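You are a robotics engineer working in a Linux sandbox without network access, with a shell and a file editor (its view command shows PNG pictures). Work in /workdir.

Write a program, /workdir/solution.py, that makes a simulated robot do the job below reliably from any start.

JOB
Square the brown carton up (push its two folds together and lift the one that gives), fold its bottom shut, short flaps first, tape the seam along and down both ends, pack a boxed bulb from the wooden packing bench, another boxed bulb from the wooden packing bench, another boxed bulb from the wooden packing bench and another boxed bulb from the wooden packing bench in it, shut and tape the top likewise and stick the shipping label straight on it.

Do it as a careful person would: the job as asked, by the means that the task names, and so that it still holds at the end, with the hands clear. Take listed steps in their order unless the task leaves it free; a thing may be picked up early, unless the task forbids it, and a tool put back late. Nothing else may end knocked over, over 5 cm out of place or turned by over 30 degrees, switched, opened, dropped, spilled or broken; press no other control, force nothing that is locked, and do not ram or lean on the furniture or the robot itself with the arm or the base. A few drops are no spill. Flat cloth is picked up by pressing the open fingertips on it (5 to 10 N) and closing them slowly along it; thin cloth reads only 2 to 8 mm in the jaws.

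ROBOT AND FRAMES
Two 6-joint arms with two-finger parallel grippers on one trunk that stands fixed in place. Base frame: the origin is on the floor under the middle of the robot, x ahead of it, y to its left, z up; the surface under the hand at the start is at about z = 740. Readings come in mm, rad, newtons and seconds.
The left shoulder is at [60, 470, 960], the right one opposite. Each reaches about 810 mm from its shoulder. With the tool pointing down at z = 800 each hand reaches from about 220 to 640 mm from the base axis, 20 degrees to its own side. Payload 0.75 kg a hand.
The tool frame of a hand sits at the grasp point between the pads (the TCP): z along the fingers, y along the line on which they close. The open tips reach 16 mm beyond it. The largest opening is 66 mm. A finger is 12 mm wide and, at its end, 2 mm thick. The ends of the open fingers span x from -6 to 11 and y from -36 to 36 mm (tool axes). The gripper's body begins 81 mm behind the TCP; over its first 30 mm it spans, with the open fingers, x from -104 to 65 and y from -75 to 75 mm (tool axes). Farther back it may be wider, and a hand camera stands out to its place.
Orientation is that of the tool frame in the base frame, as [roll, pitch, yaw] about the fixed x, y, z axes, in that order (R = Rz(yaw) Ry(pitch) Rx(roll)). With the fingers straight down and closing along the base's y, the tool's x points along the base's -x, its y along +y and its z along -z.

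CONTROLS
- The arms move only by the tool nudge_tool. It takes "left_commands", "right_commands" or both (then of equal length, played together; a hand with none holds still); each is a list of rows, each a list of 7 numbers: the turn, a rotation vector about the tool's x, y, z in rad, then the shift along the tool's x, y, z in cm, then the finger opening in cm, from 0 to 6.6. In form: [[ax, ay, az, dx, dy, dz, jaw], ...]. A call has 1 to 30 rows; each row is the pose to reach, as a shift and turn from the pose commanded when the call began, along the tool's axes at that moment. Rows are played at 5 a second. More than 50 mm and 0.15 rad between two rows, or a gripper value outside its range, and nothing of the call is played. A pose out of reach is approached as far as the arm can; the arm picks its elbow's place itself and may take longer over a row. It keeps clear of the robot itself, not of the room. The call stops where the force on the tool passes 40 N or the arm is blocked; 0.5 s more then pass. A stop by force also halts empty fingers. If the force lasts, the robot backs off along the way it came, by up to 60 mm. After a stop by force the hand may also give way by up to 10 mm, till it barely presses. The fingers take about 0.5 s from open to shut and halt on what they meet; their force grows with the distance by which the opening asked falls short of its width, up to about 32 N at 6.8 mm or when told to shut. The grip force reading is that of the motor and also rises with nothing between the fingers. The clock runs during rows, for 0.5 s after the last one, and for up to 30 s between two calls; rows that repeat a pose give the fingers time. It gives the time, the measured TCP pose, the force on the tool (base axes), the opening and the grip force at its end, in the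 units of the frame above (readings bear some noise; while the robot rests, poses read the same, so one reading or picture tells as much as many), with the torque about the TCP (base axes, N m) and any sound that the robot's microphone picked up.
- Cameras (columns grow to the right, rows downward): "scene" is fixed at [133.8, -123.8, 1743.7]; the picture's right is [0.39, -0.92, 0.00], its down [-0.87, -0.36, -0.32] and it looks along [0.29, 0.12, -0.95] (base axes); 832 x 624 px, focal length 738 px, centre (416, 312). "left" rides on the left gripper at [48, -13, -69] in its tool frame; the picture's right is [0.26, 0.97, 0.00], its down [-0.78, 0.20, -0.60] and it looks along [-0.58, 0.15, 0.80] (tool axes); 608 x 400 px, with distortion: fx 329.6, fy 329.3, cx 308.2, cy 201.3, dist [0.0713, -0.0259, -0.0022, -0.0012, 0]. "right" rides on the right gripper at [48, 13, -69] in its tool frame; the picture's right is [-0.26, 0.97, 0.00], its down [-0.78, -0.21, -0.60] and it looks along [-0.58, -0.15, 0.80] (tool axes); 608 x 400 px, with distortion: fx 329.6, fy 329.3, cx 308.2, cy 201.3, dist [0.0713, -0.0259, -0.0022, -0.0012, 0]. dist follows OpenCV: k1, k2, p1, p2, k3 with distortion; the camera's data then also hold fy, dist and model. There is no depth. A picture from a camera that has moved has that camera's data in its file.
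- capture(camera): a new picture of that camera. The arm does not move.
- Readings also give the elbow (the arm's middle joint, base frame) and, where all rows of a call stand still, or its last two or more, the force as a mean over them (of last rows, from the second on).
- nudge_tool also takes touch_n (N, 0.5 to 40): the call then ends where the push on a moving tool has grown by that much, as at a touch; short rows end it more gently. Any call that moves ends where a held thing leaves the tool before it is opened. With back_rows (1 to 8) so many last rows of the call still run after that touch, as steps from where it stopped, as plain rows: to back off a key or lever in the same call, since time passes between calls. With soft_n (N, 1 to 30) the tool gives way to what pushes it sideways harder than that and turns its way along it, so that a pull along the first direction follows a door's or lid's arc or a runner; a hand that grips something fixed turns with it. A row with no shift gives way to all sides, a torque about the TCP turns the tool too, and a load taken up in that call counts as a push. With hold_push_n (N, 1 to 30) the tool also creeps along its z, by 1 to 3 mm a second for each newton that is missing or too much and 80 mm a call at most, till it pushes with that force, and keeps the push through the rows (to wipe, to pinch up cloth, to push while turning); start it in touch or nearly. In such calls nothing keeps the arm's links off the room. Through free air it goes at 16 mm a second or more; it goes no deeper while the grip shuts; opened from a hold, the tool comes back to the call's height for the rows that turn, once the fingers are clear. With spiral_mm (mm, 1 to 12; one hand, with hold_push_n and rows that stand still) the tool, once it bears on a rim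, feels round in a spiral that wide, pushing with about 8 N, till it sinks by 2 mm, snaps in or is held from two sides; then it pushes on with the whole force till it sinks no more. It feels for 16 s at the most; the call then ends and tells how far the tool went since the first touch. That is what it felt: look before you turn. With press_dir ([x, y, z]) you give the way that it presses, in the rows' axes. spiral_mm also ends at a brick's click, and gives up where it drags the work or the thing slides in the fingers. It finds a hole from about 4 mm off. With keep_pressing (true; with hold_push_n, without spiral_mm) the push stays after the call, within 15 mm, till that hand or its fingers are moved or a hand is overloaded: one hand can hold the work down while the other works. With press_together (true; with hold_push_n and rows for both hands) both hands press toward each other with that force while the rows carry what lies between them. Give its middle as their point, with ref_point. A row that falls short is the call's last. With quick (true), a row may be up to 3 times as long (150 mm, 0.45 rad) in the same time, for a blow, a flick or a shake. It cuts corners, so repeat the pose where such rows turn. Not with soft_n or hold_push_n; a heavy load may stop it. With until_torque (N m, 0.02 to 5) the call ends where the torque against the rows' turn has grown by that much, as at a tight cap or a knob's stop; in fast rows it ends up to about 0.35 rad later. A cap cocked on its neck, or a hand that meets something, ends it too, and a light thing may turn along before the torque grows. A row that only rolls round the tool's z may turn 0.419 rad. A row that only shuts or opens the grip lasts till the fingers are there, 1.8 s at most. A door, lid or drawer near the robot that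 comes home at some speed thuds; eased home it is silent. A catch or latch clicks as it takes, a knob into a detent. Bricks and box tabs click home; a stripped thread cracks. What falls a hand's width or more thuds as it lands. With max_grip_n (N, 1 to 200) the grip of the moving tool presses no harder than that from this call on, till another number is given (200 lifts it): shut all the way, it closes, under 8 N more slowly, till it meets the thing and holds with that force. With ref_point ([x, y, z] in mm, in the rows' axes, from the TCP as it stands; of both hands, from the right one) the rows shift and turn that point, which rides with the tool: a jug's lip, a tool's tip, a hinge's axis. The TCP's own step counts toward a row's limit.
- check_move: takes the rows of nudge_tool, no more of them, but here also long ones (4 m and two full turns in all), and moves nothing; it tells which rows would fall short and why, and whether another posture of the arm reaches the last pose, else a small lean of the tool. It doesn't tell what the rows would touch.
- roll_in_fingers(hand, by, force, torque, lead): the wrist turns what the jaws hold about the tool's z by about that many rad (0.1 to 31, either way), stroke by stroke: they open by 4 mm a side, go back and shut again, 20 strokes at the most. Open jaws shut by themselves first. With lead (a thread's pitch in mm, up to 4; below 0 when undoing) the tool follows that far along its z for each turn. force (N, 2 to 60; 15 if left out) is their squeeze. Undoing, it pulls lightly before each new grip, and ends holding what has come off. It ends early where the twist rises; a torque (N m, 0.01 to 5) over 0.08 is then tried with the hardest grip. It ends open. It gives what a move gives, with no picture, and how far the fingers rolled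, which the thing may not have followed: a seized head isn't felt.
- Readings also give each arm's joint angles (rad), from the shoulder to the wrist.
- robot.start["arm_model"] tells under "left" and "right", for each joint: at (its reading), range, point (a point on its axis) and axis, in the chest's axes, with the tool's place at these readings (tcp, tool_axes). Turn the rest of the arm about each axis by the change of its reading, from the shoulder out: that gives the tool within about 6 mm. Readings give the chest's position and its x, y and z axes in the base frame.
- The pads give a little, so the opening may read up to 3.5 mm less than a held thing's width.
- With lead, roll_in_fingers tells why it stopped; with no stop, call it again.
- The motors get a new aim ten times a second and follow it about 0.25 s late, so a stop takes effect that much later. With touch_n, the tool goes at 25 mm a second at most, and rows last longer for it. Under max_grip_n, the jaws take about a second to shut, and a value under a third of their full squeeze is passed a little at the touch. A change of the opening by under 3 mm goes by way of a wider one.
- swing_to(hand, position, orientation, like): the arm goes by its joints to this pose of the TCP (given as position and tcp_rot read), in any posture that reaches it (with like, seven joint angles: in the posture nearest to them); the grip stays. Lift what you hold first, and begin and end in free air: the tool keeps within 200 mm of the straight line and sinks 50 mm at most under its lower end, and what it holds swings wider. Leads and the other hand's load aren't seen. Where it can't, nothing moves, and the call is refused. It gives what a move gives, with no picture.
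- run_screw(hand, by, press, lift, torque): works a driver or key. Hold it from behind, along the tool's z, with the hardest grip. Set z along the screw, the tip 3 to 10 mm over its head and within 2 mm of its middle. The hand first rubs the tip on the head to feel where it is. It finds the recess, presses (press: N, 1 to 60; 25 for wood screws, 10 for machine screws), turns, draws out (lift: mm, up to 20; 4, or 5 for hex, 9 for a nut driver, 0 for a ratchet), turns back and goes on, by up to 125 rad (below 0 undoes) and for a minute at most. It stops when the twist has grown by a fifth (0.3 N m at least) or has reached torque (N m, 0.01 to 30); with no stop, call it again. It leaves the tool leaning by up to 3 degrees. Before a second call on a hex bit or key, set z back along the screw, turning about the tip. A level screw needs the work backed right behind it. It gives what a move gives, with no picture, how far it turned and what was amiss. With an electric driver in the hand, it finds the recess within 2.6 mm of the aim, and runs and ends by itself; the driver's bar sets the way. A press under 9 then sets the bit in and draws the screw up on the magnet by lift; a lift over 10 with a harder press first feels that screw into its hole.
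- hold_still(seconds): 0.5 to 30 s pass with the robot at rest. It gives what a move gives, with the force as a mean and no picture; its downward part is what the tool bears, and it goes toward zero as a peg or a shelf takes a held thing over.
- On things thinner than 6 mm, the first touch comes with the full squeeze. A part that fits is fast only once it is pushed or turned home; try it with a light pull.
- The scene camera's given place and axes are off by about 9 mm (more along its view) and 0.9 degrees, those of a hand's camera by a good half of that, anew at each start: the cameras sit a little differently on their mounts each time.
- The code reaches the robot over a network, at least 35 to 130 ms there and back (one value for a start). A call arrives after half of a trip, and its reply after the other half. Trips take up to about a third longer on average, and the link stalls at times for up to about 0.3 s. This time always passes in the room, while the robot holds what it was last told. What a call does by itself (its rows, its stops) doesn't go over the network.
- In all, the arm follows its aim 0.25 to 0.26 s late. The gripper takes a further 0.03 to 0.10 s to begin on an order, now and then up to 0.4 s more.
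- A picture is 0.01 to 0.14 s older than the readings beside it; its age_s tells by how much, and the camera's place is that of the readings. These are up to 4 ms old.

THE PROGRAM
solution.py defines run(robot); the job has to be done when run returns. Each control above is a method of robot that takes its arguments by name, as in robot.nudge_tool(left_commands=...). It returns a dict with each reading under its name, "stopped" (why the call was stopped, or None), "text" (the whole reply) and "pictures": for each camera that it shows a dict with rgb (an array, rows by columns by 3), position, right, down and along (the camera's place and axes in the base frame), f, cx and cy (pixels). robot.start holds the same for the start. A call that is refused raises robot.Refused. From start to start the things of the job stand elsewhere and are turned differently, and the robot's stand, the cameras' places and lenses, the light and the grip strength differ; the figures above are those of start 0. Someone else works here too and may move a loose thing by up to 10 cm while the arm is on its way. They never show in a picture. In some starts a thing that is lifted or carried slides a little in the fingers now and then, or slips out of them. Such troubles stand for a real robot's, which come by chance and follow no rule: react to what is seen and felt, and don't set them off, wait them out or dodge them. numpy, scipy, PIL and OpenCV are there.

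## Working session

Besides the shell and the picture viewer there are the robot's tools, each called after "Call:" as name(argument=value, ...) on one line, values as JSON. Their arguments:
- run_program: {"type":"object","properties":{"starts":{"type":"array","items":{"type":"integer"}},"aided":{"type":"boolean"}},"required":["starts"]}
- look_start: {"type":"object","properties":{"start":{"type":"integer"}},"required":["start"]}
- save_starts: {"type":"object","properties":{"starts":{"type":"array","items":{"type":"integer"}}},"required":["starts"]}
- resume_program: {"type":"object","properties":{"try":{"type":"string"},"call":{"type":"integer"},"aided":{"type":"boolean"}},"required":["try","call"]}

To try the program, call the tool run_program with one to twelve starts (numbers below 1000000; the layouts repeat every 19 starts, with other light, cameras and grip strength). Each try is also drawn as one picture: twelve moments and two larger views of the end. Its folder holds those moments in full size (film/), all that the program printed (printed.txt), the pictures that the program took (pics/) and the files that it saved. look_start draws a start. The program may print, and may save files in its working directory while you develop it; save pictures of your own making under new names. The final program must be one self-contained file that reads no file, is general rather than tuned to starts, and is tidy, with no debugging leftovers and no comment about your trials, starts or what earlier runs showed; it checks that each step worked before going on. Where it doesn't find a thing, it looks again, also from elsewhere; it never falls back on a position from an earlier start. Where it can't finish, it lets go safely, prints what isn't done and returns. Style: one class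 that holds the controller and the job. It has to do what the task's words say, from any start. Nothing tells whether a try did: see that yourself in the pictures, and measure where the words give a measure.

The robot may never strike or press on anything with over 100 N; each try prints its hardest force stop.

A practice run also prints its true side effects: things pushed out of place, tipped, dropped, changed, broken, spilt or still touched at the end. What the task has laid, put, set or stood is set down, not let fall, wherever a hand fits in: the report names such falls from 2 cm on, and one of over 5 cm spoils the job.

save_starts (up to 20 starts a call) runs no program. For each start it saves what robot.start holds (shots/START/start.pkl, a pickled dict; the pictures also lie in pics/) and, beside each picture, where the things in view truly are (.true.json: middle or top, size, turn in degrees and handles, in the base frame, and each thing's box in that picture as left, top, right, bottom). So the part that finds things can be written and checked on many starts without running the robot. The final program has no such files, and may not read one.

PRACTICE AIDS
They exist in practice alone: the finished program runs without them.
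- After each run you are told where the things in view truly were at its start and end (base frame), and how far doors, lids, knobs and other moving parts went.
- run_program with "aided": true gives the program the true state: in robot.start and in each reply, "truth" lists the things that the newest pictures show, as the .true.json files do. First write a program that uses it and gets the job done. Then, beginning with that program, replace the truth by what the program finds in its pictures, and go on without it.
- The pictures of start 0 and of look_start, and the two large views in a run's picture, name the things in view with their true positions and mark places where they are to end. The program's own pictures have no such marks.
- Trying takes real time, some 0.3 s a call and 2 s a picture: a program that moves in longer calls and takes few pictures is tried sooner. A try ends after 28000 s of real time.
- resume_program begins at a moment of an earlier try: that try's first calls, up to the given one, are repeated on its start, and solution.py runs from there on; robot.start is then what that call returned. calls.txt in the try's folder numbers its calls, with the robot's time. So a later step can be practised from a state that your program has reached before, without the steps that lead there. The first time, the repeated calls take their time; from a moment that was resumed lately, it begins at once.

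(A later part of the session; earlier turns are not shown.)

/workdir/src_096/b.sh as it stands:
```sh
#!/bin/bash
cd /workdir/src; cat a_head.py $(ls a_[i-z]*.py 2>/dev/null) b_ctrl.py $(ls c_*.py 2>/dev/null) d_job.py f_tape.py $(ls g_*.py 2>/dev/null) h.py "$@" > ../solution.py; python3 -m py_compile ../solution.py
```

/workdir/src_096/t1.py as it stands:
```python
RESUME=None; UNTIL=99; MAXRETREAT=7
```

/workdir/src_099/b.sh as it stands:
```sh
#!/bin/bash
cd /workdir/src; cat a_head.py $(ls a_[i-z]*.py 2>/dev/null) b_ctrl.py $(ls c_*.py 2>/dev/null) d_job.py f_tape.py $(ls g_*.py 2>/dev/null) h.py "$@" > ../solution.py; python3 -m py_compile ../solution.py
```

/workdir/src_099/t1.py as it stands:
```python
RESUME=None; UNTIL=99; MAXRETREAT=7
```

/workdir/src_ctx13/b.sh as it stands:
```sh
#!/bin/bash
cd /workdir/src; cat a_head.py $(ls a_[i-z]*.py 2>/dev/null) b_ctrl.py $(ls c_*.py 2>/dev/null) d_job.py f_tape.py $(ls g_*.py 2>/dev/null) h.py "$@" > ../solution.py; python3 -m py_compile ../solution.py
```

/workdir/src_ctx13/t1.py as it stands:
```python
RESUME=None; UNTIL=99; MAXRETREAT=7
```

```bash
cd /workdir/src; cat a_head.py b_ctrl.py
```

```text
"""Set up a folding carton with two arms, pack four boxed bulbs, tape it and label it.

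Lengths are in mm, forces in N. Poses are 4 x 4 matrices in the base frame. Joint angles are
in rad, other angles in degrees.
"""
from copy import copy
from functools import partial
from itertools import product
from types import SimpleNamespace

import cv2
import numpy as np
from scipy.spatial.transform import Rotation

X, Y, Z = np.eye(3)
HANDS = ("left", "right")
CAMERAS = (*HANDS, "scene")
SIDE = {"left": 1, "right": -1}

# The arms: links, joint ranges, and how the soft joints give way.
LINKS = np.array([[0, 0, 0], [59.55, 0, 300], [0, 0, 200], [0, 0, 100], [0, 0, 104.7], [0, 0, 95]])
JOINT_LOW = np.array([-3.054, -1.815, 0.035, -3.054, -1.832, -3.054])
JOINT_HIGH = np.array([3.054, 1.221, 3.106, 3.054, 2.199, 3.054])
STIFFNESS = np.array([68, 265, 200, 36, 65, 12.0])  # N m / rad
FRICTION = np.array([3, 11, 7.5, 4, 4, 3]) / 1000  # rad by which a joint trails its aim
SAG = np.array([0, 15, 12, 80, 25, 0]) / 1000  # rad for each m of gravity's lever
FINGERTIP = 16
OPEN = 66
PLATFORM = 170  # how far the robot's own stand reaches ahead

# Where the hand cameras sit on the tools; the pictures' data give the same.
CAMERA_AT = np.array([48, -13, -69])
CAMERA_AXES = np.array([[0.26, 0.97, 0], [-0.78, 0.2, -0.6], [-0.58, 0.15, 0.8]])

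# Joint angles from which each hand's camera surveys the bench.
SURVEY = np.array([[0.65, 0.04, 1.67, -0.03, 1.64, -0.39], [0.56, -0.39, 2.42, 0.28, 0.53, -1.62],
                   [1.2, 0.39, 1.55, -0.88, 1.05, -1.8], [1.0, 0.78, 0.78, 0.0, 1.55, -0.59],
                   [1.07, 0.65, 0.73, 0.08, 1.92, 0.25], [0.67, 0.07, 2.22, 1.67, 0.94, -0.08],
                   [-0.14, 0.39, 1.84, 0.82, 1.88, -0.92], [-0.2, -0.06, 2.27, 1.49, 1.03, 2.05]])

# How far off things may be (mm and rad): six joints and a mount, one picture, a thing on the bench.
ERROR_SPREAD = {hand: np.array([0.018, 0.005, 0.006, 0.05, 0.02, 0.035, 3, 3, 7, 0.007, 0.007, 0.007]) for hand in HANDS}
ERROR_SPREAD["scene"] = np.array([0, 0, 0, 0, 0, 0, 6, 6, 14, 0.012, 0.012, 0.012])
POSE_SLACK = np.array([1, 1, 1, 0.0035, 0.0035, 0.0035])
FLAT = (40, 40, 0, 0, 0, 0.3)
KNOWN = (4, 4, 0, 0, 0, 0.06)
EDGE_NOISE = 2.5  # pixels
CLEAR_EDGE = 0.04  # change of brightness for each pixel
DIRECTIONS = 12
WHITE, BROWN, RED, DARK = range(DIRECTIONS, DIRECTIONS + 4)

# The things. A carton's frame lies in the middle of its walls: y along the seam, z up.
BENCH = 740
HALF = np.array([80, 120, 56])
FLAP = 80
CARD = 3.5
BULB = np.array([44, 24, 24])
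BULB_ROOM = np.array(list(product(range(-52, 53, 26), range(-42, 43, 21), [0])))  # with the fingers beside it
GUN_WEIGHT = 3.7
GUN_MASS_CENTRE = np.array([-105, 50, 0])  # from the roller: x to the nose, y to the roll's side
GUN_PLATE = [(x, y, -32) for x, y in ((-184, 16), (-49, 2), (-5, -10), (1, 1), (-82, 71), (-185, 70), (-184, 16))]
HANDLE = np.array([-226, 34, 0])  # where it is held: far enough back for its end to pass between the fingers
ROLLER_RADIUS = 11.5
GUN_HANG = 68
HANDLE_PLAY = 6.3  # how far a push on the roller turns the handle in the fingers
TOP = 58  # the shut flaps' outer face
FLOOR = -50  # the inner face of the shut bottom
TAPE_LEG = 55
FEEDER = 75
LABEL = np.array([57, 38])
LABEL_ACROSS = 35
LABEL_PINCH = 12
LABEL_PITCH = 28

TRIES = 7

# Forces.
SQUEEZE = 8
WALL_PRESS = 6
TOP_PRESS = 9
HOLD_PRESS = 14
LOOSE_GRIPS = 9, 6.5, 12  # these let the gun's handle swivel between the pads
FIRM_GRIP = 24


class Mishap(Exception):
    """A step did not go as it should."""


def unit(v):
    return np.asarray(v, float) / np.linalg.norm(v)


def sin(degrees):
    return np.sin(np.radians(degrees))


def cos(degrees):
    return np.cos(np.radians(degrees))


def from_rotvec(v):
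    return cv2.Rodrigues(np.asarray(v, float))[0]


def to_rotvec(R):
    return Rotation.from_matrix(R).as_rotvec()


def turn(axis, degrees):
    return from_rotvec(unit(axis) * np.radians(degrees))


def aim(z, x):
    """The rotation with this z axis and its x axis as near to x as can be."""
    z = unit(z)
    x = unit(x - z * (x @ z))
    return np.column_stack([x, np.cross(z, x), z])


def pose(p=(0, 0, 0), R=np.eye(3)):
    T = np.eye(4)
    T[:3, :3], T[:3, 3] = R, p
    return T


DOWN = aim(-Z, -X)


def flat(x, y, z, yaw):
    return pose([x, y, z], turn(Z, yaw))


def yaw_of(T):
    return np.degrees(np.arctan2(-T[0, 1], T[1, 1]))


def bearing(point):
    """The direction in which a point lies from the right shoulder."""
    return np.degrees(np.arctan2(point[1] + 470, point[0] - 60))


def wrap(angle, period=360):
    return (angle + period / 2) % period - period / 2


def inverse(T):
    return pose(-T[:3, :3].T @ T[:3, 3], T[:3, :3].T)


def place(T, points):
    return np.asarray(points, float) @ T[:3, :3].T + T[:3, 3]


def shifted(T, by):
    return pose(T[:3, 3] + by, T[:3, :3])


def apart(A, B):
    """Distance and angle (rad) between two poses."""
    return np.linalg.norm(A[:3, 3] - B[:3, 3]), np.linalg.norm(to_rotvec(A[:3, :3].T @ B[:3, :3]))


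def gap_between(A, B):
    """The shift and turn, in A's axes, that take A to B."""
    D = inverse(A) @ B
    return np.r_[D[:3, 3], to_rotvec(D[:3, :3])]


def blend(A, B, t):
    R = A[:3, :3] @ from_rotvec(to_rotvec(A[:3, :3].T @ B[:3, :3]) * t)
    return pose(A[:3, 3] + (B[:3, 3] - A[:3, 3]) * t, R)


def tips_at(point, R):
    """The tool pose that has the middle of the fingertips at this point."""
    return pose(np.asarray(point, float) - FINGERTIP * R[:, 2], R)


def goal(T, force=(0, 0, 0), jaw=None, point=None):
    """A tool pose, the force that the tool exerts there (at point, else the TCP), and the jaw."""
    lever = np.zeros(3) if point is None else (point - T[:3, 3]) / 1000
    return T, np.r_[force, np.cross(lever, force)], jaw


def forward(hand, q):
    """The tool pose at these joint angles, and each joint's place and axis."""
    roll = -SIDE[hand] * Z
    T = pose([60, 470 * SIDE[hand], 960])
    points, axes = [], []
    for angle, axis, link in zip(q, (roll, Y, Y, roll, Y, roll), LINKS):
        points.append(T[:3, 3])
        axes.append(T[:3, :3] @ axis)
        R = from_rotvec(axis * angle)
        T = T @ pose(R @ link, R)
    return T, np.array(points), np.array(axes)


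def solve(hand, T, margin=0.0):
    """The joint angles for a tool pose, with the wrist bent forward; None if out of reach."""
    side = SIDE[hand]
    wrist = T[:3, 3] - LINKS[4:, 2].sum() * T[:3, 2] - [60, 470 * side, 960]
    upper, fore, crank = np.linalg.norm(LINKS[1]), 300, np.arctan2(LINKS[1, 0], LINKS[1, 2])
    bend = (wrist @ wrist - upper ** 2 - fore ** 2) / (2 * upper * fore)
    if abs(bend) > 1:
        return None
    bend, heading = np.arccos(bend), np.arctan2(wrist[1], wrist[0])
    lift = np.arctan2(np.hypot(*wrist[:2]), wrist[2]) - crank
    lift -= np.arctan2(fore * np.sin(bend), upper + fore * np.cos(bend))
    M = (from_rotvec(Z * heading) @ from_rotvec(Y * (lift + bend + crank))).T @ T[:3, :3]
    q = np.array([-side * heading, lift, bend + crank, -side * np.arctan2(M[1, 2], M[0, 2]),
                  np.arccos(np.clip(M[2, 2], -1, 1)), -side * np.arctan2(M[2, 1], -M[2, 0])])
    fits = (q > JOINT_LOW + margin).all() and (q < JOINT_HIGH - margin).all()
    return q if fits and bend > 2 * margin and q[4] > margin else None


def camera_on(hand):
    """The pose of a hand's camera in its tool frame."""
    mirror = np.array([1, SIDE[hand], 1])
    return pose(CAMERA_AT * mirror, aim(CAMERA_AXES[2] * mirror, CAMERA_AXES[0] * mirror * SIDE[hand]))


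def viewpoint(hand, eye, target):
    """A tool pose in reach that puts the camera at eye, looking at target, as level as can be."""
    level = aim(target - eye, np.cross(Z, target - eye))
    for roll in sorted(range(-180, 180, 15), key=abs):
        T = pose(eye, level @ turn(Z, roll)) @ inverse(camera_on(hand))
        if solve(hand, T, 0.1) is not None:
            return T
    raise Mishap("a viewpoint is out of reach")


def hand_outline(jaw):
    """Points on the fingers, the rail, the mount and the camera of a hand, in its tool frame."""
    fingers = [[x, side * (jaw / 2 + 2 + min(0.42 * back, 25)), FINGERTIP - back]
               for back in range(0, 97, 12) for side in (1, -1) for x in (-6, min(6 + 0.34 * back, 30))]
    rail = product((-35, 35), range(-75, 76, 30), (-81, -105))
    return np.array([*fingers, *rail, *product((-104, -70, 65), (-28, 28), (-95, -135)), [65, 0, -69]])


def clearance(points, boxes):
    """How far these points stay from boxes, each a pose and its half size."""
    gaps = np.vstack([np.abs(place(inverse(T), points)) - half for T, half in boxes])
    return (np.linalg.norm(np.maximum(gaps, 0), axis=1) + np.minimum(gaps.max(1), 0)).min()


def bulb_grasp(lean, back):
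    """The tool's pose in a bulb's frame: leaning along the bulb, and back from its middle that way."""
    return pose([-back, 0, BULB[2] - 7], aim(X * sin(lean) - Z * cos(lean), X))


def gun_grasp(hang, along=0, below=0):
    """The tool's pose in the gun's frame when the nose hangs down from the fingers by this angle.

    along and below tell how far the fingers have crept over the handle.
    """
    return pose(HANDLE + [along, 0, -11 - below], turn(Y, -hang) @ aim(-Z, X)) @ pose(-9 * Z)


class Packer:
    """The controller of both arms and the job."""

    def __init__(self, robot):
        self.robot = robot
        self.reply = robot.start
        self.error = {c: np.zeros(12) for c in CAMERAS}  # true minus read: six joints, then the mount
        self.on_tool = {}  # where the readings put each hand's camera
        self.fingers = {}  # the pixels that a hand's open fingers cover
        self.slack = {h: np.zeros(6) for h in HANDS}  # the side from which friction holds each joint
        self.load = {h: None for h in HANDS}  # weight and centre of what a hand carries
        self.jaw = {h: OPEN for h in HANDS}
        self.sent, self.target, self.angles = {}, {}, {}
        self.again = False  # whether the step in hand has gone wrong before
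        self.folds = None  # the carton's shear and flaps; None while it is a flat blank
        self.doubts = []  # the states that the carton may still be in, if it was not seen since
        self.taken_from = None  # where the left hand took the bulb that it holds
        self.gun_home = None
        self.has_label = False
        self.label_twist = 0  # of the hand against the label, where the arm would not reach otherwise
        for camera in HANDS:
            self.on_tool[camera] = inverse(self.read_pose(camera)) @ given_pose(robot.start["pictures"][camera])

    # ------------------------------------------------------------------ the arms

    def read_pose(self, hand):
        R = Rotation.from_euler("xyz", self.reply[hand + "_tcp_rot"]).as_matrix()
        return pose(self.reply[hand + "_position"], R)

    def read_angles(self, hand):
        q = solve(hand, self.read_pose(hand))
        return np.delete(self.reply[hand + "_joint angles"], 2) if q is None else q

    def tool(self, hand):
        """Where the tool truly is."""
        return forward(hand, self.read_angles(hand) + self.error[hand][:6])[0]

    def aimed(self, hand):
        return self.target[hand][0]

    def miss(self, hand):
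        """How far the tool stands from where it was aimed."""
        return (self.tool(hand) - self.aimed(hand))[:3, 3]

    def opening(self, hand):
        return self.reply[hand + "_opening"]

    def synchronise(self, hand):
        """Command the pose in which the arm stands, so that the commanded pose is known again."""
        q = self.read_angles(hand) + self.error[hand][:6]
        self.angles[hand], self.slack[hand] = q, np.zeros(6)
        self.target[hand] = goal(forward(hand, q)[0])
        self.sent[hand] = T = self.command(hand, q, np.zeros(6))
        self.reply = self.robot.swing_to(
            hand=hand, position=T[:3, 3].tolist(), like=list(self.reply[hand + "_joint angles"]),
            orientation=Rotation.from_matrix(T[:3, :3]).as_euler("xyz").tolist())

    def command(self, hand, q, wrench):
        """The pose to command so that the soft joints come to q and the tool exerts the wrench."""
        T, points, axes = forward(hand, q)
        if self.load[hand] is not None:
            weight, centre = self.load[hand]
            wrench = wrench + goal(T, weight * Z, point=place(T, centre))[1]
        torque = np.cross(axes, T[:3, 3] - points) @ wrench[:3] / 1000 + axes @ wrench[3:]
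        lever = np.zeros(6)
        for mass, joints in ((points[2], 2), (points[4], 4), (place(T, -100 * Z), 6)):
            lever[:joints] += (np.cross(mass - points, -Z) * axes).sum(1)[:joints] / 1000
        self.slack[hand] = np.clip(self.slack[hand] + (q - self.angles[hand]) / 0.004, -1, 1)
        self.angles[hand] = q
        lead = torque / STIFFNESS + FRICTION * self.slack[hand] - SAG * lever
        return forward(hand, q - self.error[hand][:6] + lead)[0]

    def play(self, steps, **options):
        """Play steps, each a goal for every moving hand, five a second."""
        hands = list(steps[0])
        angles = [{h: solve(h, step[h][0]) for h in hands} for step in steps]
        if any(q is None for step in angles for q in step.values()):
            raise Mishap("a pose is out of reach")
        rows, last = [], self.sent
        for step, q in zip(steps, angles):
            poses = {h: self.command(h, q[h], step[h][1]) for h in hands}
            self.target.update(step)
            self.jaw.update({h: step[h][2] for h in hands if step[h][2] is not None})
            count = int(max(max(np.divide(apart(last[h], poses[h]), (48, 0.145))) for h in hands)) + 1
            rows += [{h: (blend(last[h], poses[h], (k + 1) / count), self.jaw[h]) for h in hands}
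                     for k in range(count)]
            last = poses
        for first in range(0, len(rows), 30):
            if not self.send(rows[first:first + 30], options):
                for hand in hands:
                    self.synchronise(hand)
                raise Mishap("the arm was stopped")

    def send(self, rows, options):
        commands = {}
        for hand in rows[0]:
            steps = [(inverse(self.sent[hand]) @ row[hand][0], row[hand][1]) for row in rows]
            commands[hand + "_commands"] = [
                np.r_[to_rotvec(D[:3, :3]), D[:3, 3] / 10, jaw / 10].tolist() for D, jaw in steps]
            self.sent[hand] = rows[-1][hand][0]
        self.reply = self.robot.nudge_tool(**commands, **options)
        return not self.reply["stopped"] and "hand out of reach" not in self.reply["text"]

    def follow(self, waypoints, speed=170, spin=0.55, **options):
        """Go in straight lines through waypoints, each a pose or goal for every moving hand."""
        steps, last = [], self.target
        for waypoint in waypoints:
            goals = {h: g if isinstance(g, tuple) else goal(g) for h, g in waypoint.items()}
            seconds = max(max(*np.divide(apart(last[h][0], g[0]), (speed, spin)),
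                              np.linalg.norm(g[1][:3] - last[h][1][:3]) / 15) for h, g in goals.items())
            count = max(1, int(np.ceil(seconds * 5)))
            steps += [{h: (blend(last[h][0], T, t), last[h][1] + (wrench - last[h][1]) * t, jaw)
                       for h, (T, wrench, jaw) in goals.items()} for t in np.arange(1, count + 1) / count]
            last = goals
        return self.play(steps, **options)

    def move(self, hand, *goals, **options):
        return self.follow([{hand: g} for g in goals], **options)

    def together(self, *makers, **options):
        """Move both hands; each maker gives the next goal of a hand."""
        return self.follow([{h: make(h) for h in HANDS} for make in makers], **options)

    def swing(self, poses, jaw=None, pace=1):
        """Take hands to their poses joint by joint, through free air."""
        ends = {h: solve(h, T) for h, T in poses.items()}
        if any(q is None for q in ends.values()):
            raise Mishap("a pose is out of reach")
        count = max(2, int(max(np.abs(q - self.angles[h]).max() for h, q in ends.items()) / 0.15))
        return self.follow([{h: goal(forward(h, self.angles[h] + (q - self.angles[h]) * t)[0], jaw=jaw)
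                             for h, q in ends.items()} for t in np.arange(1, count + 1) / count],
                           speed=230 * pace, spin=0.7 * pace)

    def press_down(self, hand, on_surface, force):
        """Press on a level surface. The arm's push falls short by as much as the hand sinks, so follow it."""
        up = 0
        self.move(hand, on_surface(0, 0), speed=45)
        for attempt in range(3):
            self.move(hand, on_surface(up, force), speed=30)
            if self.miss(hand)[2] > -1:
                return
            up += self.miss(hand)[2]

    def grip(self, hand, jaw, force=200):
        self.play([{hand: (*self.target[hand][:2], jaw)}] * 3, max_grip_n=force)
        return self.opening(hand)

    def wait(self, seconds):
        self.reply = self.robot.hold_still(seconds=seconds)
```

```bash
cd /workdir/src; cat f_tape.py g_label.py g_main.py
```

```text
    # ------------------------------------------------------------------ the tape gun

    def gun_arc(self, lying):
        """Tool poses that raise the lying gun's handle about its nose, lift it off and draw it near.

        The nose is first dragged nearer where the arm would not reach, and the hand is twisted a
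        little against the handle where the wrist would be at its stop.
        """
        overturned = lying[2, 2] < 0
        nose, grip = pose([ROLLER_RADIUS, 0, 29 if overturned else -29]), place(self.held, 9 * Z)
        for drag, twist in product(range(0, 181, 30), sorted(range(-14, 15, 2), key=abs)):
            R = (lying @ gun_grasp(180 * overturned))[:3, :3] @ turn(Z, twist)
            arc = [pose(place(lying @ pose(-drag * X * (angle != 0)) @ nose @ pose(R=turn(Y, angle)) @ inverse(nose), grip), R)
                   @ pose(-9 * Z) for angle in np.linspace(0, self.hang() - 180 if overturned else min(self.hang(), 80), 8)]
            x, y, z = arc[-1][:3, 3]
            near = np.array([self.near_edge + 175, min(y, -560), z + 30])
            arc += [pose([x, y, z + 28], R), pose(near, turn(Z, bearing(near) - bearing((x, y))) @ R)]
            angles = [solve("right", T, 0.07) for T in arc]
            if all(q is not None and q[2] > 0.75 and q[4] > 0.3 for q in angles) and np.ptp([q[5] for q in angles]) < 1.2:
                return arc
        raise Mishap("the tape gun is out of reach")

    def gun_ways(self, gun):
        """Tool poses that draw the gun towards its place, and others for a handle that is hard to reach.

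        The gun is turned where there is room. One that stands on edge is brought near and then tipped over.
        """
        rest = flat(self.near_edge + 370, -560, 0, 0) if on_edge(gun) else self.gun_home
        start, home = (pose(place(T, HANDLE - 12 * X) - 2 * Z, aim(-Z, T[:3, 0])) for T in (gun, rest))
        home[2, 3], twist = start[2, 3], wrap(yaw_of(home) - yaw_of(start))
        middle = np.array([self.near_edge / 2 + 318, -620, start[2, 3]])
        if abs(twist) > 35:
            way = [pose(middle, turn(Z, angle) @ start[:3, :3]) @ pose(-96 * X) for angle in np.linspace(0, np.clip(twist, -120, 120), 7)]
            yield [start, *way] + [home] * int(abs(twist) < 120)
        elif on_edge(gun) and apart(start, home)[0] < 60:
            foot = pose([*place(gun, HANDLE - 22 * Z)[:2], BENCH])
            yield [foot @ pose(R=turn(np.cross(gun[:3, 2], Z), angle)) @ inverse(foot) @ start for angle in range(0, 49, 8)]
        else:
            yield [start, home]
        leaning = pose(place(gun, HANDLE + 25 * X) - 2 * Z, start[:3, :3] @ turn(Y, -20))
        yield [leaning, shifted(leaning, 120 * unit((middle - leaning[:3, 3]) * [1, 1, 0]))]

    def shift_gun(self, gun):
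        """Take the gun by its handle and draw it over the bench, with the hand turned whichever way is easier."""
        def strain(way):
            clear = min(place(T, hand_outline(58))[:, 0].min() for T in way) > PLATFORM
            return max(abs(q[5]) if clear and q is not None else np.inf for q in (solve("right", T, 0.07) for T in way))

        for way in self.gun_ways(gun):
            way = [shifted(way[0], 105 * Z), *way, *[shifted(way[-1] @ pose(-50 * Z), up * Z) for up in (10, 75)]]
            way = min(([T @ pose(R=turn(Z, flip)) for T in way] for flip in (0, 180)), key=strain)
            if strain(way) < np.inf:
                break
        self.swing({"right": way[0]}, 58)
        self.move("right", shifted(way[1], 45 * Z), speed=100)
        self.move("right", way[1], speed=60, touch_n=20)
        if not 14 < self.grip("right", 0, FIRM_GRIP) < 36:
            raise Mishap("the tape gun is not in the fingers")
        self.move("right", *way[2:-2], speed=70, spin=0.35)
        self.grip("right", 50)
        self.move("right", *way[-2:], speed=60)

    def gun_in_place(self):
        """Find the gun, and bring it to its place if it has fallen or was left elsewhere."""
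        for attempt in range(7):
            gun = self.find_gun()
            if self.gun_home is None:
                return gun
            off = np.linalg.norm((gun - self.gun_home)[:2] @ [-142, 51 * (gun[2, 2] > 0), 0, 1])
            if abs(gun[2, 2]) > 0.97 and off < 45 + 50 * (gun[2, 2] < 0) and gun[:3, 0] @ self.gun_home[:3, 0] > cos(22):
                return gun
            self.shift_gun(gun)
        raise Mishap("the tape gun does not stay in its place")

    def take_gun(self, gun, loose):
        """Take the gun by its handle and raise it. It is carried low, in case it slips."""
        self.held = gun_grasp(GUN_HANG - 4) if gun[2, 2] > 0 else gun_grasp(180 - GUN_HANG, 0, -11)
        views = [shifted(self.gun_arc(gun)[0] @ pose(R=turn(Y, lean)), 130 * Z) for lean in (25, 12, 0)]
        self.swing({"right": max(views, key=lambda T: solve("right", T, 0.05) is not None)}, OPEN)
        gun = self.confirm(gun_thing(gun, np.divide(KNOWN, 3)), "right", [0])
        arc = self.gun_arc(gun)
        self.swing({"right": shifted(arc[0], 110 * Z)}, 50)
        self.move("right", arc[0], speed=80)
        if not 14 < self.grip("right", 0, loose) < 28:
            raise Mishap("the tape gun is not in the fingers")
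        if self.gun_home is None:
            self.gun_home = gun
        self.load["right"] = GUN_WEIGHT / 2, np.zeros(3)
        self.move("right", *arc[1:-2], speed=80)
        self.grip("right", 0, FIRM_GRIP)
        self.load["right"] = GUN_WEIGHT, place(inverse(self.held), GUN_MASS_CENTRE)
        self.move("right", *arc[-2:], speed=100)

    def hang(self):
        return np.degrees(np.arctan2(self.held[0, 2], -self.held[2, 2]))

    def grip_in_place(self):
        along, _, across = place(self.held, 9 * Z) - HANDLE
        return -18 < along < 25 and across < -6

    def beside_carton(self):
        """Where the hanging gun has room to turn."""
        return pose([self.near_edge + 235, -545, BENCH + 50], self.upright_gun(0, 0, 90)[:3, :3])

    def settle_gun(self, room=0):
        """Show the gun to the left camera and tell how well it fits. One that hangs too steeply is let swivel back."""
        shown = pose([self.near_edge + 235, -495, BENCH + 50 + room], aim(turn(Z, -16) @ -X, -Z))
        self.swing({"right": shown @ gun_grasp(GUN_HANG)}, pace=0.7)
        for attempt in range(5):
            eye = np.array([230, -170, 1130]) + attempt % 2 * np.array([-20, -20, 20])
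            self.swing({"left": viewpoint("left", eye, place(shown, [-130, 50, 0]))}, OPEN)
            held, fit = self.measure_gun()
            if fit > 0.62 - 0.03 * attempt:
                self.held = held
                if self.hang() < 77 or attempt > 2:
                    return fit
                self.swing({"right": shown @ gun_grasp(56 - 3 * attempt)}, pace=0.7)
                self.grip("right", 0, LOOSE_GRIPS[0])
                self.grip("right", 0, FIRM_GRIP)
                self.swing({"right": shown @ gun_grasp(GUN_HANG)}, pace=0.7)
        raise Mishap("the tape gun is not to be seen in the fingers")

    def fetch_gun(self):
        """Take up the gun ready for taping. One that sits badly in the fingers is laid down and taken anew."""
        for loose, enough in zip(LOOSE_GRIPS, (0.8, 0.75, 0.68)):
            self.take_gun(self.gun_in_place(), loose)
            fit = self.settle_gun()
            if fit > enough and 61 < self.hang() < 78 and self.grip_in_place():
                return self.swing({"right": self.beside_carton() @ self.held}, pace=0.7)
            self.put_gun_back()
        raise Mishap("the tape gun sits badly in the fingers")

    def upright_gun(self, y, z, lean):
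        """The gun with its roller at (y, z) in the carton's middle plane and its handle raised by lean.

        It is aimed a little aside, against the way in which the wrist yields on the walls and on top.
        """
        aside = np.interp(z, [TOP - 10, TOP + ROLLER_RADIUS], [-3.5, 3.5])
        return self.carton @ pose([aside, y, z], aim(-X, -Y * cos(lean) - Z * sin(lean)))

    def roller(self, y, z, lean, force=(0, 0), play=0):
        """The goal that has the roller at (y, z) in the carton's middle plane, pushing with force.

        A push turns the handle to one end of its play (-1 or 1), so the hand turns ahead by as much.
        The gun is tilted or leant a little where the arm could not follow otherwise.
        """
        for more in (0, 3, -3, 6, -6):
            gun = self.upright_gun(y, z, lean + more) @ pose(R=turn(Y, max(self.hang() - 74, 0)))
            T, wrench, jaw = goal(gun @ self.held, self.carton[:3, 1:3] @ force, point=gun[:3, 3])
            T[:3, :3] = turn(gun[:3, 2], HANDLE_PLAY * play) @ T[:3, :3]
            if solve("right", T, 0.03) is not None:
                break
        return T, wrench, jaw

    def on_top(self, x, y, heading, camera, up=0, force=0, jaw=OPEN):
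        """The goal of a hand with its fingertips on the shut flaps."""
        back = cos(heading) * X + sin(heading) * Y
        R = aim(-back * cos(37) - Z * sin(37), camera * Z)
        return goal(self.carton @ tips_at([x, y, TOP + 3 + up], R), -force * Z, jaw)

    def hold_flaps(self):
        """Press both long flaps down with the left hand's open fingertips astride the seam."""
        self.swing({"left": self.on_top(0, 70, 90, -1, 150)[0]}, OPEN)
        self.unmoved()
        self.move("left", self.on_top(0, 70, 90, -1, 70), speed=120)
        self.press_down("left", partial(self.on_top, 0, 70, 90, -1), HOLD_PRESS)
        if self.miss("left")[2] > 12:
            raise Mishap("the flaps do not shut")
        self.folds[2:] = 90

    def correct_hold(self, aside, up=0):
        """Take note that the upright gun's roller is by so much farther along the carton's x, and higher."""
        along, _, across = place(self.held, 9 * Z) - HANDLE
        self.held = gun_grasp(self.hang() - np.degrees(aside / HANDLE[0]), along + up, -11 - across)

    def run_tape(self):
        """Roll one strip up the far end, along the seam and down the near end."""
        end, low, r = HALF[1] + CARD / 2, TOP - TAPE_LEG, ROLLER_RADIUS
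        on_far, on_top, on_near = ((WALL_PRESS, 0), -1), ((0, -TOP_PRESS), -1), ((-WALL_PRESS, 0), 1)
        at_side = partial(self.on_top, 64, 74, 35, 1, jaw=16)

        def roll(*waypoints, speed=25, spin=0.15):
            self.move("right", *[self.roller(*waypoint) for waypoint in waypoints], speed=speed, spin=spin)

        def miss_at(y, z):
            wanted = place(self.carton, [0, y, z])
            return (place(self.tool("right") @ inverse(self.aimed("right")), wanted) - wanted) @ self.carton[:3, :3]

        def feel(*waypoint):
            """Press the roller on, and go by where it truly meets the carton from here on."""
            y, z, lean, (sideways, _), _ = waypoint
            for limit in (7, 5):
                roll(waypoint, speed=26)
                miss = np.clip(miss_at(y, z)[1 if sideways else 2], -limit, limit)
                if sideways:
                    self.carton = self.carton @ pose(miss * Y)
                else:
                    self.held = pose(-miss / sin(lean) * X) @ self.held
                if abs(miss) < 2.5:
                    return
            if y < -end and miss_at(y, z)[1] > 16:
                raise Mishap("the roller does not meet the carton")

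        def steer(*waypoint):
            """Bring the pressed roller over the seam."""
            aside, _, seen = self.see_roller(eye)
            if seen:
                self.correct_hold(np.clip(aside, -15, 15))
            roll(waypoint, speed=35)

        roll((-end - 25, TOP + 36, 76), speed=120)
        eye = self.sight_seam()
        aside, up, seen = self.see_roller(eye)
        x, _, z = place(inverse(self.carton) @ self.tool("right") @ inverse(self.held), 0 * X)
        if seen:
            self.correct_hold(aside - x + 3, up - z - 3)
        if not seen or up < TOP + r + 6 or not self.grip_in_place():
            raise Mishap("the tape gun has slid in the fingers")
        roll((-end - 25, low, 92), speed=70, spin=0.25)
        roll((-end - r, low, 92))
        feel(-end - r, low, 92, *on_far)
        roll((-end - r, TOP - 14, 90, *on_far), (-end - r, TOP - 2, 80, *on_far))
        roll((-end - r + 2, TOP + 8, 76, (4.5, -0.5), -1), (-end - 5, TOP + r + 7, 74, (1, -1), -1),
             (-end + 7, TOP + r + 6, 74, (1, -2), -1), speed=10)
        roll((-end + 9, TOP + r, 74, *on_top), (-end + 15, TOP + r, 64, *on_top), speed=10)
        for y in (-85, -65):
            steer(y, TOP + r, 64, *on_top)
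        self.move("left", self.on_top(0, 70, 90, -1), self.on_top(0, 80, 90, -1, 75), speed=60)
        self.swing({"left": self.on_top(72, 92, 35, 1, 65)[0]}, 16)
        self.move("left", at_side(15), speed=80)
        self.press_down("left", at_side, HOLD_PRESS + 3)
        for y in (-40, 35):
            feel(y, TOP + r, 64, *on_top)
        roll((end - 15, TOP + r, 64, *on_top), speed=35)
        roll((end, TOP + r, 64, *on_top), (end + 6, TOP + r - 2, 64, (0, -4), -1), speed=8)
        for wider in (1, 8, 14):
            roll((end + r + 3 + wider, TOP + 2 - wider, 63, (0, 0), -1),
                 (end + r + 5 + wider, TOP - 8 - wider, 56, (0, 0), 0.3), speed=30, spin=0.25)
            roll((end + r + 1, TOP - 16 - wider, 54, (-1, 0), 0.5), (end + r, TOP - 21 - wider / 2, 52, *on_near), speed=12)
            if miss_at(end + r, TOP - 21)[2] < 14:
                break
        feel(end + r, TOP - 24, 50, *on_near)
        roll((end + r, TOP - 32, 43, *on_near), (end + r, low, 40, *on_near))
        roll((end + r, low, 60, (-4.5, 0), 1), spin=0.2)
        roll((end + r + 12, low, 62), (end + r + 10, TOP + r + 12, 76), speed=50, spin=0.3)
        self.move("left", at_side(), at_side(60), speed=60)
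        self.park("left")
        self.withdraw_gun()

    def withdraw_gun(self):
        """Lift the gun over flaps that may have sprung up, and take it to the carton's side."""
        _, now, _ = place(inverse(self.carton) @ self.aimed("right") @ inverse(self.held), 0 * X)
        over = [self.upright_gun(y, TOP + 72, 72) @ gun_grasp(60) for y in (np.clip(1.15 * now, -165, 155), -165)]
        self.move("right", *over, shifted(self.beside_carton() @ self.held, 70 * Z), speed=150)

    def put_gun_back(self):
        """Set the gun's nose down where it lay, then lower the handle about it."""
        if self.gun_has_slid():
            self.settle_gun(70)
        arc = self.gun_arc(self.gun_home)
        self.swing({"right": arc[-1]}, pace=0.7)
        self.move("right", arc[-2], speed=100)
        self.move("right", arc[-3], speed=50)
        self.grip("right", 0, LOOSE_GRIPS[0])
        self.load["right"] = GUN_WEIGHT / 2, np.zeros(3)
        self.move("right", *arc[-4::-1], speed=70)
        self.load["right"] = None
        self.grip("right", 50)
        self.move("right", shifted(arc[0], 130 * Z), speed=100)

    def tidy_gun(self):
        """See that the gun lies as it lay at first."""
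        gun = self.gun_in_place()
        if gun[2, 2] < 0:
            self.take_gun(gun, LOOSE_GRIPS[0])
            self.settle_gun()
            self.put_gun_back()
            self.gun_in_place()
        self.park("right")

    def tape(self):
        self.fetch_gun()
        self.hold_flaps()
        self.run_tape()
        self.put_gun_back()


    # ------------------------------------------------------------------ the label

    def on_label(self, label, along=0, up=0, jaw=None):
        """The left hand's goal with the label's near end between its fingertips."""
        R = turn(Z, self.label_twist) @ aim(X * cos(LABEL_PITCH) - Z * sin(LABEL_PITCH), Y)
        return goal(label @ tips_at([LABEL_PINCH - LABEL[0] + along, 0, up], R), jaw=jaw)

    def take_label(self):
        """Lift the label's free end with one finger, pinch it and peel it off the feeder."""
        if self.again:
            self.label = pose_of(self.find([thing(label_shape, self.label)], ["left"]))
        for self.label_twist in (0, -8, -16):
            if solve("left", self.on_label(self.label, 5)[0], 0.12) is not None:
                break
        self.swing({"left": self.on_label(self.label, -45, 50)[0]}, OPEN)
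        self.label = self.confirm(thing(label_shape, self.label, KNOWN), "left")
        self.move("left", self.on_label(self.label, -25, jaw=30), self.on_label(self.label), speed=50)
        self.move("left", self.on_label(self.label, 0, 2, 14), self.on_label(self.label, 2, 12, 8), speed=15)
        self.grip("left", 0)
        self.move("left", self.on_label(self.label, 12, 52), speed=30)
        self.move("left", self.on_label(self.label, 5, 130), speed=70)
        self.has_label = True
        self.move("left", shifted(self.aimed("left"), [420 - self.aimed("left")[0, 3], 0, 30]), speed=120)

    def label_spot(self):
        """On one long flap, overlapping the tape and reading along it."""
        return self.carton @ flat(LABEL_ACROSS, 0, TOP, -90)

    def stick_label(self):
        """Lay the label on a flap, far end first; hold it there while the fingers leave; press it on."""
        def pressing(x, y, up=0, force=0):
            return self.on_top(LABEL_ACROSS + x, y, 200, -1, up, force)

        def press(x, y):
            self.move("right", pressing(x, y, 14), speed=90)
            self.press_down("right", partial(pressing, x, y), 12)

        label = self.label_spot()
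        self.swing({"left": self.on_label(label, 30, 125)[0], "right": pressing(-120, -90, 60)[0]})
        self.unmoved()
        self.move("left", self.on_label(label, 31, 80), speed=60)
        self.move("left", self.on_label(label, 30, 68), speed=15)
        self.move("left", *[self.on_label(label, 100 * (1 - cos(a)) + 2, 100 * sin(a)) for a in (35, 25, 15, 8)], speed=25)
        press(0, -19)
        self.has_label = False
        self.grip("left", 14)
        self.move("left", self.on_label(label, -25, 22), speed=20)
        self.move("left", self.on_label(label, -70, 70), speed=80)
        self.park("left")
        spots = (0, -19), (22, -14), (22, 20), (-26, 12), (-26, -22), (0, 17)
        for last, spot in zip(spots, spots[1:]):
            self.move("right", pressing(*last, 14), speed=60)
            press(*spot)
        self.move("right", pressing(*spots[-1], 70), speed=80)

    def put_label_on(self):
        if not self.has_label:
            self.take_label()
        self.stick_label()

    def label_shows(self):
        """Whether the newest pictures show the label lying straight on the carton."""
        label = self.locate(thing(partial(label_shape, BROWN), shifted(self.label_spot(), Z)), self.pictures)
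        return label.fit > 0.6 and np.less(apart(pose_of(label), self.label_spot()), (25, 0.17)).all()

    # ------------------------------------------------------------------ getting clear

    def draw_back(self, hand, height=1050):
        """Take a hand back along its fingers, then up, as far as it reaches."""
        way = [self.aimed(hand)]
        for step in [5 * Z - 15 * way[0][:3, 2]] * 2 + [20 * Z] * 20:
            if way[-1][2, 3] < height and solve(hand, shifted(way[-1], step), 0.05) is not None:
                way.append(shifted(way[-1], step))
        self.move(hand, *way, speed=100)

    def return_bulb(self):
        if self.taken_from is not None and self.opening("left") > 42:
            self.draw_back("left", 1000)
            self.set_down(self.taken_from)

    def return_gun(self):
        if self.load["right"] is not None and 14 < self.opening("right") < 30:
            if np.linalg.norm((self.aimed("right") - self.carton)[:2, 3]) < 300:
                self.park("left")
                self.withdraw_gun()
            self.put_gun_back()

    def let_go(self, hand):
        self.load[hand] = self.taken_from = None
        if hand == "right" or not self.has_label:
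            self.grip(hand, OPEN)
        self.draw_back(hand)

    def retreat(self):
        """Put back what the hands hold and get them clear, as far as that goes."""
        for part in (partial(self.synchronise, "left"), self.return_bulb, partial(self.let_go, "left"),
                     partial(self.synchronise, "right"), self.return_gun, partial(self.let_go, "right"), self.park):
            try:
                part()
            except (Mishap, self.robot.Refused) as mishap:
                print("Getting clear:", mishap)

    # ------------------------------------------------------------------ the job

    def bring(self, where):
        """Move the carton to the place for a step, unless it is about there."""
        for attempt in range(2):
            if self.folds is None:
                now, spot, go = self.blank, self.blank_spot(), self.drag_blank
            else:
                now, spot = self.carton, where(self.carton[2, 3] - BENCH) @ pose(R=self.carton_level())
                go = partial(self.shift_carton, spot)
            if np.less(apart(now, spot), (35, 0.2) if self.folds is None else (18, 0.09)).all():
                return
            self.doubts = [self.carton_thing()]
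            go()
            self.see_carton()

    def see_carton(self):
        self.find_carton(*self.doubts)
        self.doubts = []

    def work(self, where, act, done):
        """Do a step on the carton at its place, and see whether it worked."""
        if self.doubts:
            self.see_carton()
            if done():
                return
        if where and not self.has_label:
            self.bring(where)
        self.doubts = [self.carton_thing()]
        act()
        self.see_carton()
        if not done():
            raise Mishap("the pictures show that it did not work")

    def turn_upright(self):
        """Take the carton's taped side as its bottom from here on."""
        self.carton, self.folds = self.carton @ pose(R=turn(Y, 180)), np.array([0.0, 90, 0, 0, 0, 0])

    def steps(self):
        """The job as a list of what is to be done and how."""
        def step(what, where, act, done):
            return what, partial(self.work, where, act, done)

        def roll(what, where, above, up):
            return step(what, where, partial(self.roll_carton, HALF[2] + FLAP, above), lambda: self.carton[:3, 2] @ up > 0.7)

        def close(side):
            fold, work = f"fold the {side} shut", self.work_spot
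            return [step(fold, work, partial(self.crease_flap, -1), lambda: self.folds[2] > 18 and min(self.folds[4:]) > 35),
                    step(fold, work, partial(self.crease_flap, 1), lambda: self.folds[3] > 18),
                    step(fold, work, self.press_flaps, lambda: min(self.folds[2:]) > 38),
                    step(f"tape the {side}", self.station, self.tape, lambda: min(self.folds[2:]) == 90 and self.tape_shows())]

        quarters = (-1, 1), (-1, -1), (1, 1), (1, -1)
        return [("find the things", self.survey),
                *[("move the bulbs out of the way", partial(self.clear_bulb, index)) for index in range(4)],
                step("square the carton up", self.blank_spot, self.square, lambda: self.folds is not None),
                roll("stand the carton on end", None, HALF[2] + FLAP, Z),
                *close("bottom"),
                ("put the tape gun back", self.tidy_gun),
                roll("turn the carton over", self.work_spot, TOP, X),
                roll("turn the carton over", self.work_spot, TOP, -Z),
                ("turn the carton over", self.turn_upright),
                step("open the top", self.work_spot, self.spread_flaps, lambda: max(self.folds[2:4]) < -8),
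                *[step(f"pack bulb {index + 1}", self.work_spot, partial(self.pack_bulb, index, *quarter),
                       lambda index=index: index not in self.bulbs) for index, quarter in enumerate(quarters)],
                *close("top"),
                step("stick the label on", self.station, self.put_label_on, self.label_shows),
                ("put the tape gun back", self.tidy_gun)]

    def attempt(self, what, step):
        """Do a step; after a mishap get clear and try again. Tell whether it is done."""
        for attempt in range(TRIES):
            self.again = attempt > 0
            try:
                step()
                return True
            except (Mishap, self.robot.Refused) as mishap:
                print(f"Trying to {what}: {mishap}")
                self.retreat()
        return False

    def run(self):
        steps = self.steps()
        for number, (what, step) in enumerate(steps):
            if not self.attempt(what, step):
                print("Not done:", "; ".join(dict.fromkeys(what for what, _ in steps[number:])))
                return
        print("The carton is packed, taped and labelled.")
```

```bash
cd /workdir/src; ./b.sh t1.py; K=5 H=70 G=484,-548,-5 timeout 500 python3 ../dev/mock.py 10 2>&1 | grep -E "UNREACH|RETREAT|!|Error|Trace|done" | head -20
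```

```text
  ! take_gun:1424 gun low 15
  ! settle_gun:1443 left joints [ 0.86  0.23  0.4   0.25  0.79 -0.81] [1.15 0.93 1.34 0.73 1.22 0.82]
  ! hold_flaps:1495 left joints [ 1.16  0.76  0.41 -0.47  0.8   0.58] [1.28 0.92 0.54 0.66 1.04 0.81]
  ! put_gun_back:1595 gun low 1
  ! put_gun_back:1596 gun low 1
  ! spread_flaps:1326 hands 29
  ! take_gun:1424 gun low 15
  ! settle_gun:1443 left joints [ 0.88  0.28  0.4   0.16  0.79 -0.76] [1.15 0.93 1.26 0.73 1.35 0.82]
  ! hold_flaps:1495 left joints [ 1.16  0.7   0.44 -0.6   0.77  0.79] [1.28 0.92 0.91 0.65 0.79 0.82]
  ! put_gun_back:1595 gun low 1
  ! put_gun_back:1596 gun low 1
  ! take_label:1636 left feeder 3
  ! take_label:1637 left feeder -6
  ! press:1654 hands 23
  ! press_down:643 hands 28
  ! press_down:645 hands 33
mock done 426 calls 1129 s
```

```bash
cd /workdir/src; echo "RESUME=None; UNTIL=99; MAXRETREAT=16" > t1.py; ./b.sh t1.py; cp -r /workdir/src /workdir/src_100; cat h.py | head -80
```

```text
# ======================= development harness =======================
from scipy.optimize import least_squares
import pickle, os, sys, traceback, glob
np.set_printoptions(precision=2,suppress=True,linewidth=200)
MOCK=os.getcwd().startswith('/tmp/mock')
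_log=sys.stdout if MOCK else open('log.txt','w')
def say(*a): print(*a,file=_log,flush=True)
def f0(v): return '['+' '.join(str(int(round(float(x)))) for x in v)+']'
def hand_points(j):
    P=[]
    for z in (16,0,-25,-50,-80):
        for s in (1,-1):
            for x in (-6,min(6+(16-z)*.34,30)): P.append([x,s*(j/2+2+min((16-z)*.42,25)),z])
    P+=[[x,y,z] for x in (-35,35) for y in (-75,-35,0,35,75) for z in (-81,-105)]
    P+=[[x,y,z] for x in (-104,-70) for y in (-25,25) for z in (-95,-135)]+[[65,y,z] for y in (-30,30) for z in (-69,-120)]
    P+=[[35*cos(a),35*sin(a),z] for a in range(0,360,60) for z in (-150,-200,-235)]
    return np.array(P)
def boxdist(T,half,P):
    d=np.abs(place(inverse(T),P))-half
    return (np.linalg.norm(np.maximum(d,0),axis=1)+np.minimum(d.max(1),0)).min()
class Dev(Packer):
    QUIET=True; WATCH=('brown carton','shipping label')
    def __init__(s,robot):
        if RESUME and not MOCK:
            s.robot=robot; s.reply=robot.start
        else: super().__init__(robot); s.number=0
        s.truth={}; s.shown={}; s.states={}; s.tr=[]; s.note(robot.start)
        if RESUME and not MOCK:
            S=min((pickle.load(open(f,'rb')) for f in glob.glob(f'/workdir/runs/{RESUME}*/states.pkl')),key=lambda S:min(abs(k-s.reply['time'])+np.linalg.norm(pickle.loads(v).get('sent',{}).get('left',np.eye(4))[:3,3]-s.reply['left_position'])/100 for k,v in S.items())); s.states={k:v for k,v in S.items() if k<=s.reply['time']+.35}
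            say('resume',s.reply['time'],max(s.states)); s.__dict__.update(pickle.loads(s.states[max(s.states)])); s.doubts=[]; s.__dict__.setdefault('gun_home',None); s.__dict__.setdefault('has_label',False)
    def keep(s):
        s.states[round(s.reply['time'],1)]=pickle.dumps({k:v for k,v in s.__dict__.items() if k not in('robot','reply','states','shown','tr','pictures','doubts','handle_seen') and not callable(v) and k[0]!='_'})
        pickle.dump(s.states,open('states.pkl','wb'))
    def note(s,r):
        s.tr=r.get('truth',[])
        for t in s.tr:
            if t['name']=='boxed bulb': s.tb=getattr(s,'tb',[])[-11:]+[t]
            if t['name']!='boxed bulb': s.truth[t['name'].replace('brown carton ','')]=t
    def show(s):
        o=[]
        for t in s.tr:
            n=t['name'].replace('brown carton ','')
            if 'now' in t: o.append(f"{''.join(w[0] for w in n.split())}={t['now']:.0f}")
            elif n in s.WATCH: o.append(f"{n.split()[-1]}{f0(t['centre'])}y{t['yaw']:.0f}t{t['tilt']}")
        key=lambda x:x.split('=')[0].split('[')[0]; o=[x.replace('=-0','=0') for x in sorted(o)]
        new=[x for x in o if s.shown.get(key(x))!=x and key(x) not in('rw','bw')]; s.shown.update({key(x):x for x in o})
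        if new and not MOCK: say('   T:',' '.join(new))
    def obstacles(s):
        e=getattr(s,'near_edge',205)+35
        o={'plat':(pose([0,0,800]),[160,420,90])}
        if hasattr(s,'label'):
            o['feeder']=(s.label@pose([14,0,-38]),[72,60,38]); o['leaflet']=(pose([e+305+50+5,-190+s.dy,873],turn(Y,19.7)),[5,210,143])
            fn=[f.name for f in traceback.extract_stack()]
            if 'swing' in fn or 'square' in fn or 'carry' in fn:
                for k,b in s.bulbs.items(): o[f'bulb{k}']=(b,BULB)
                if s.load['right'] is None: o['roll']=(s.gun0@pose([-101,60,0]),[50,50,29]); o['handle']=(s.gun0@pose([-231,34,0]),[64,11,14])
            if ('swing' in fn or 'withdraw_gun' in fn or 'take_gun' in fn or 'put_gun_back' in fn) and s.folds is not None: o['carton']=(s.carton,[82,122,58 if s.folds[2]>=90 else 100 if s.folds[2]>45 else 136])
        return o
    def play(s,steps,**kw):
        for h in steps[0]:
            for i,st in enumerate(steps):
                if solve(h,st[h][0]) is None: say('UNREACHABLE',h,i,len(steps),f0(st[h][0][:3,3]),st[h][0][:3,2],'wrist',np.linalg.norm(place(st[h][0],-200*Z)-[60,470*SIDE[h],960]).round()); break
        if MOCK:
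            o=[]
            for h in steps[0]:
                Q=np.array([solve(h,st[h][0]) for st in steps if solve(h,st[h][0]) is not None]).reshape(-1,6)
                if len(Q) and (np.abs(np.diff(Q,axis=0)).max(initial=0)>.5 or (Q-JOINT_LOW).min()<.06 or (JOINT_HIGH-Q).min()<.06 or Q[:,4].min()<.15 or Q[:,2].min()<.45): o.append(f'{h} joints {Q.min(0)} {Q.max(0)}')
                P=np.vstack([place(st[h][0],hand_points(st[h][2] if st[h][2] is not None else s.jaw[h])) for st in steps])
                if s.load[h] is not None: P=np.vstack([P]+[place(st[h][0]@inverse(s.held),GUNP) for st in steps])
                if s.load[h] is not None and s.load[h][0]>3:
                    lo=min(place(st[h][0]@inverse(s.held),GUNP)[:,2].min() for st in steps)-BENCH
                    if lo<18: o.append(f'gun low {lo:.0f}')
                if h=='left' and s.has_label and 'swing' in [f.name for f in traceback.extract_stack()]: P=np.vstack([P]+[place(st[h][0],[[-38,0,115],[38,0,115]]) for st in steps])
                for n,(T,half) in s.obstacles().items():
                    d=boxdist(T,np.array(half),P)
                    if d<10: o.append(f'{h} {n} {d:.0f}')
            if len(steps[0])==2 or True:
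                d=min(np.linalg.norm(place(st.get('left',s.target['left'])[0],hand_points(66))[:,None]-place(st.get('right',s.target['right'])[0],hand_points(66)),axis=2).min() for st in steps)
                if d<35: o.append(f'hands {d:.0f}')
```

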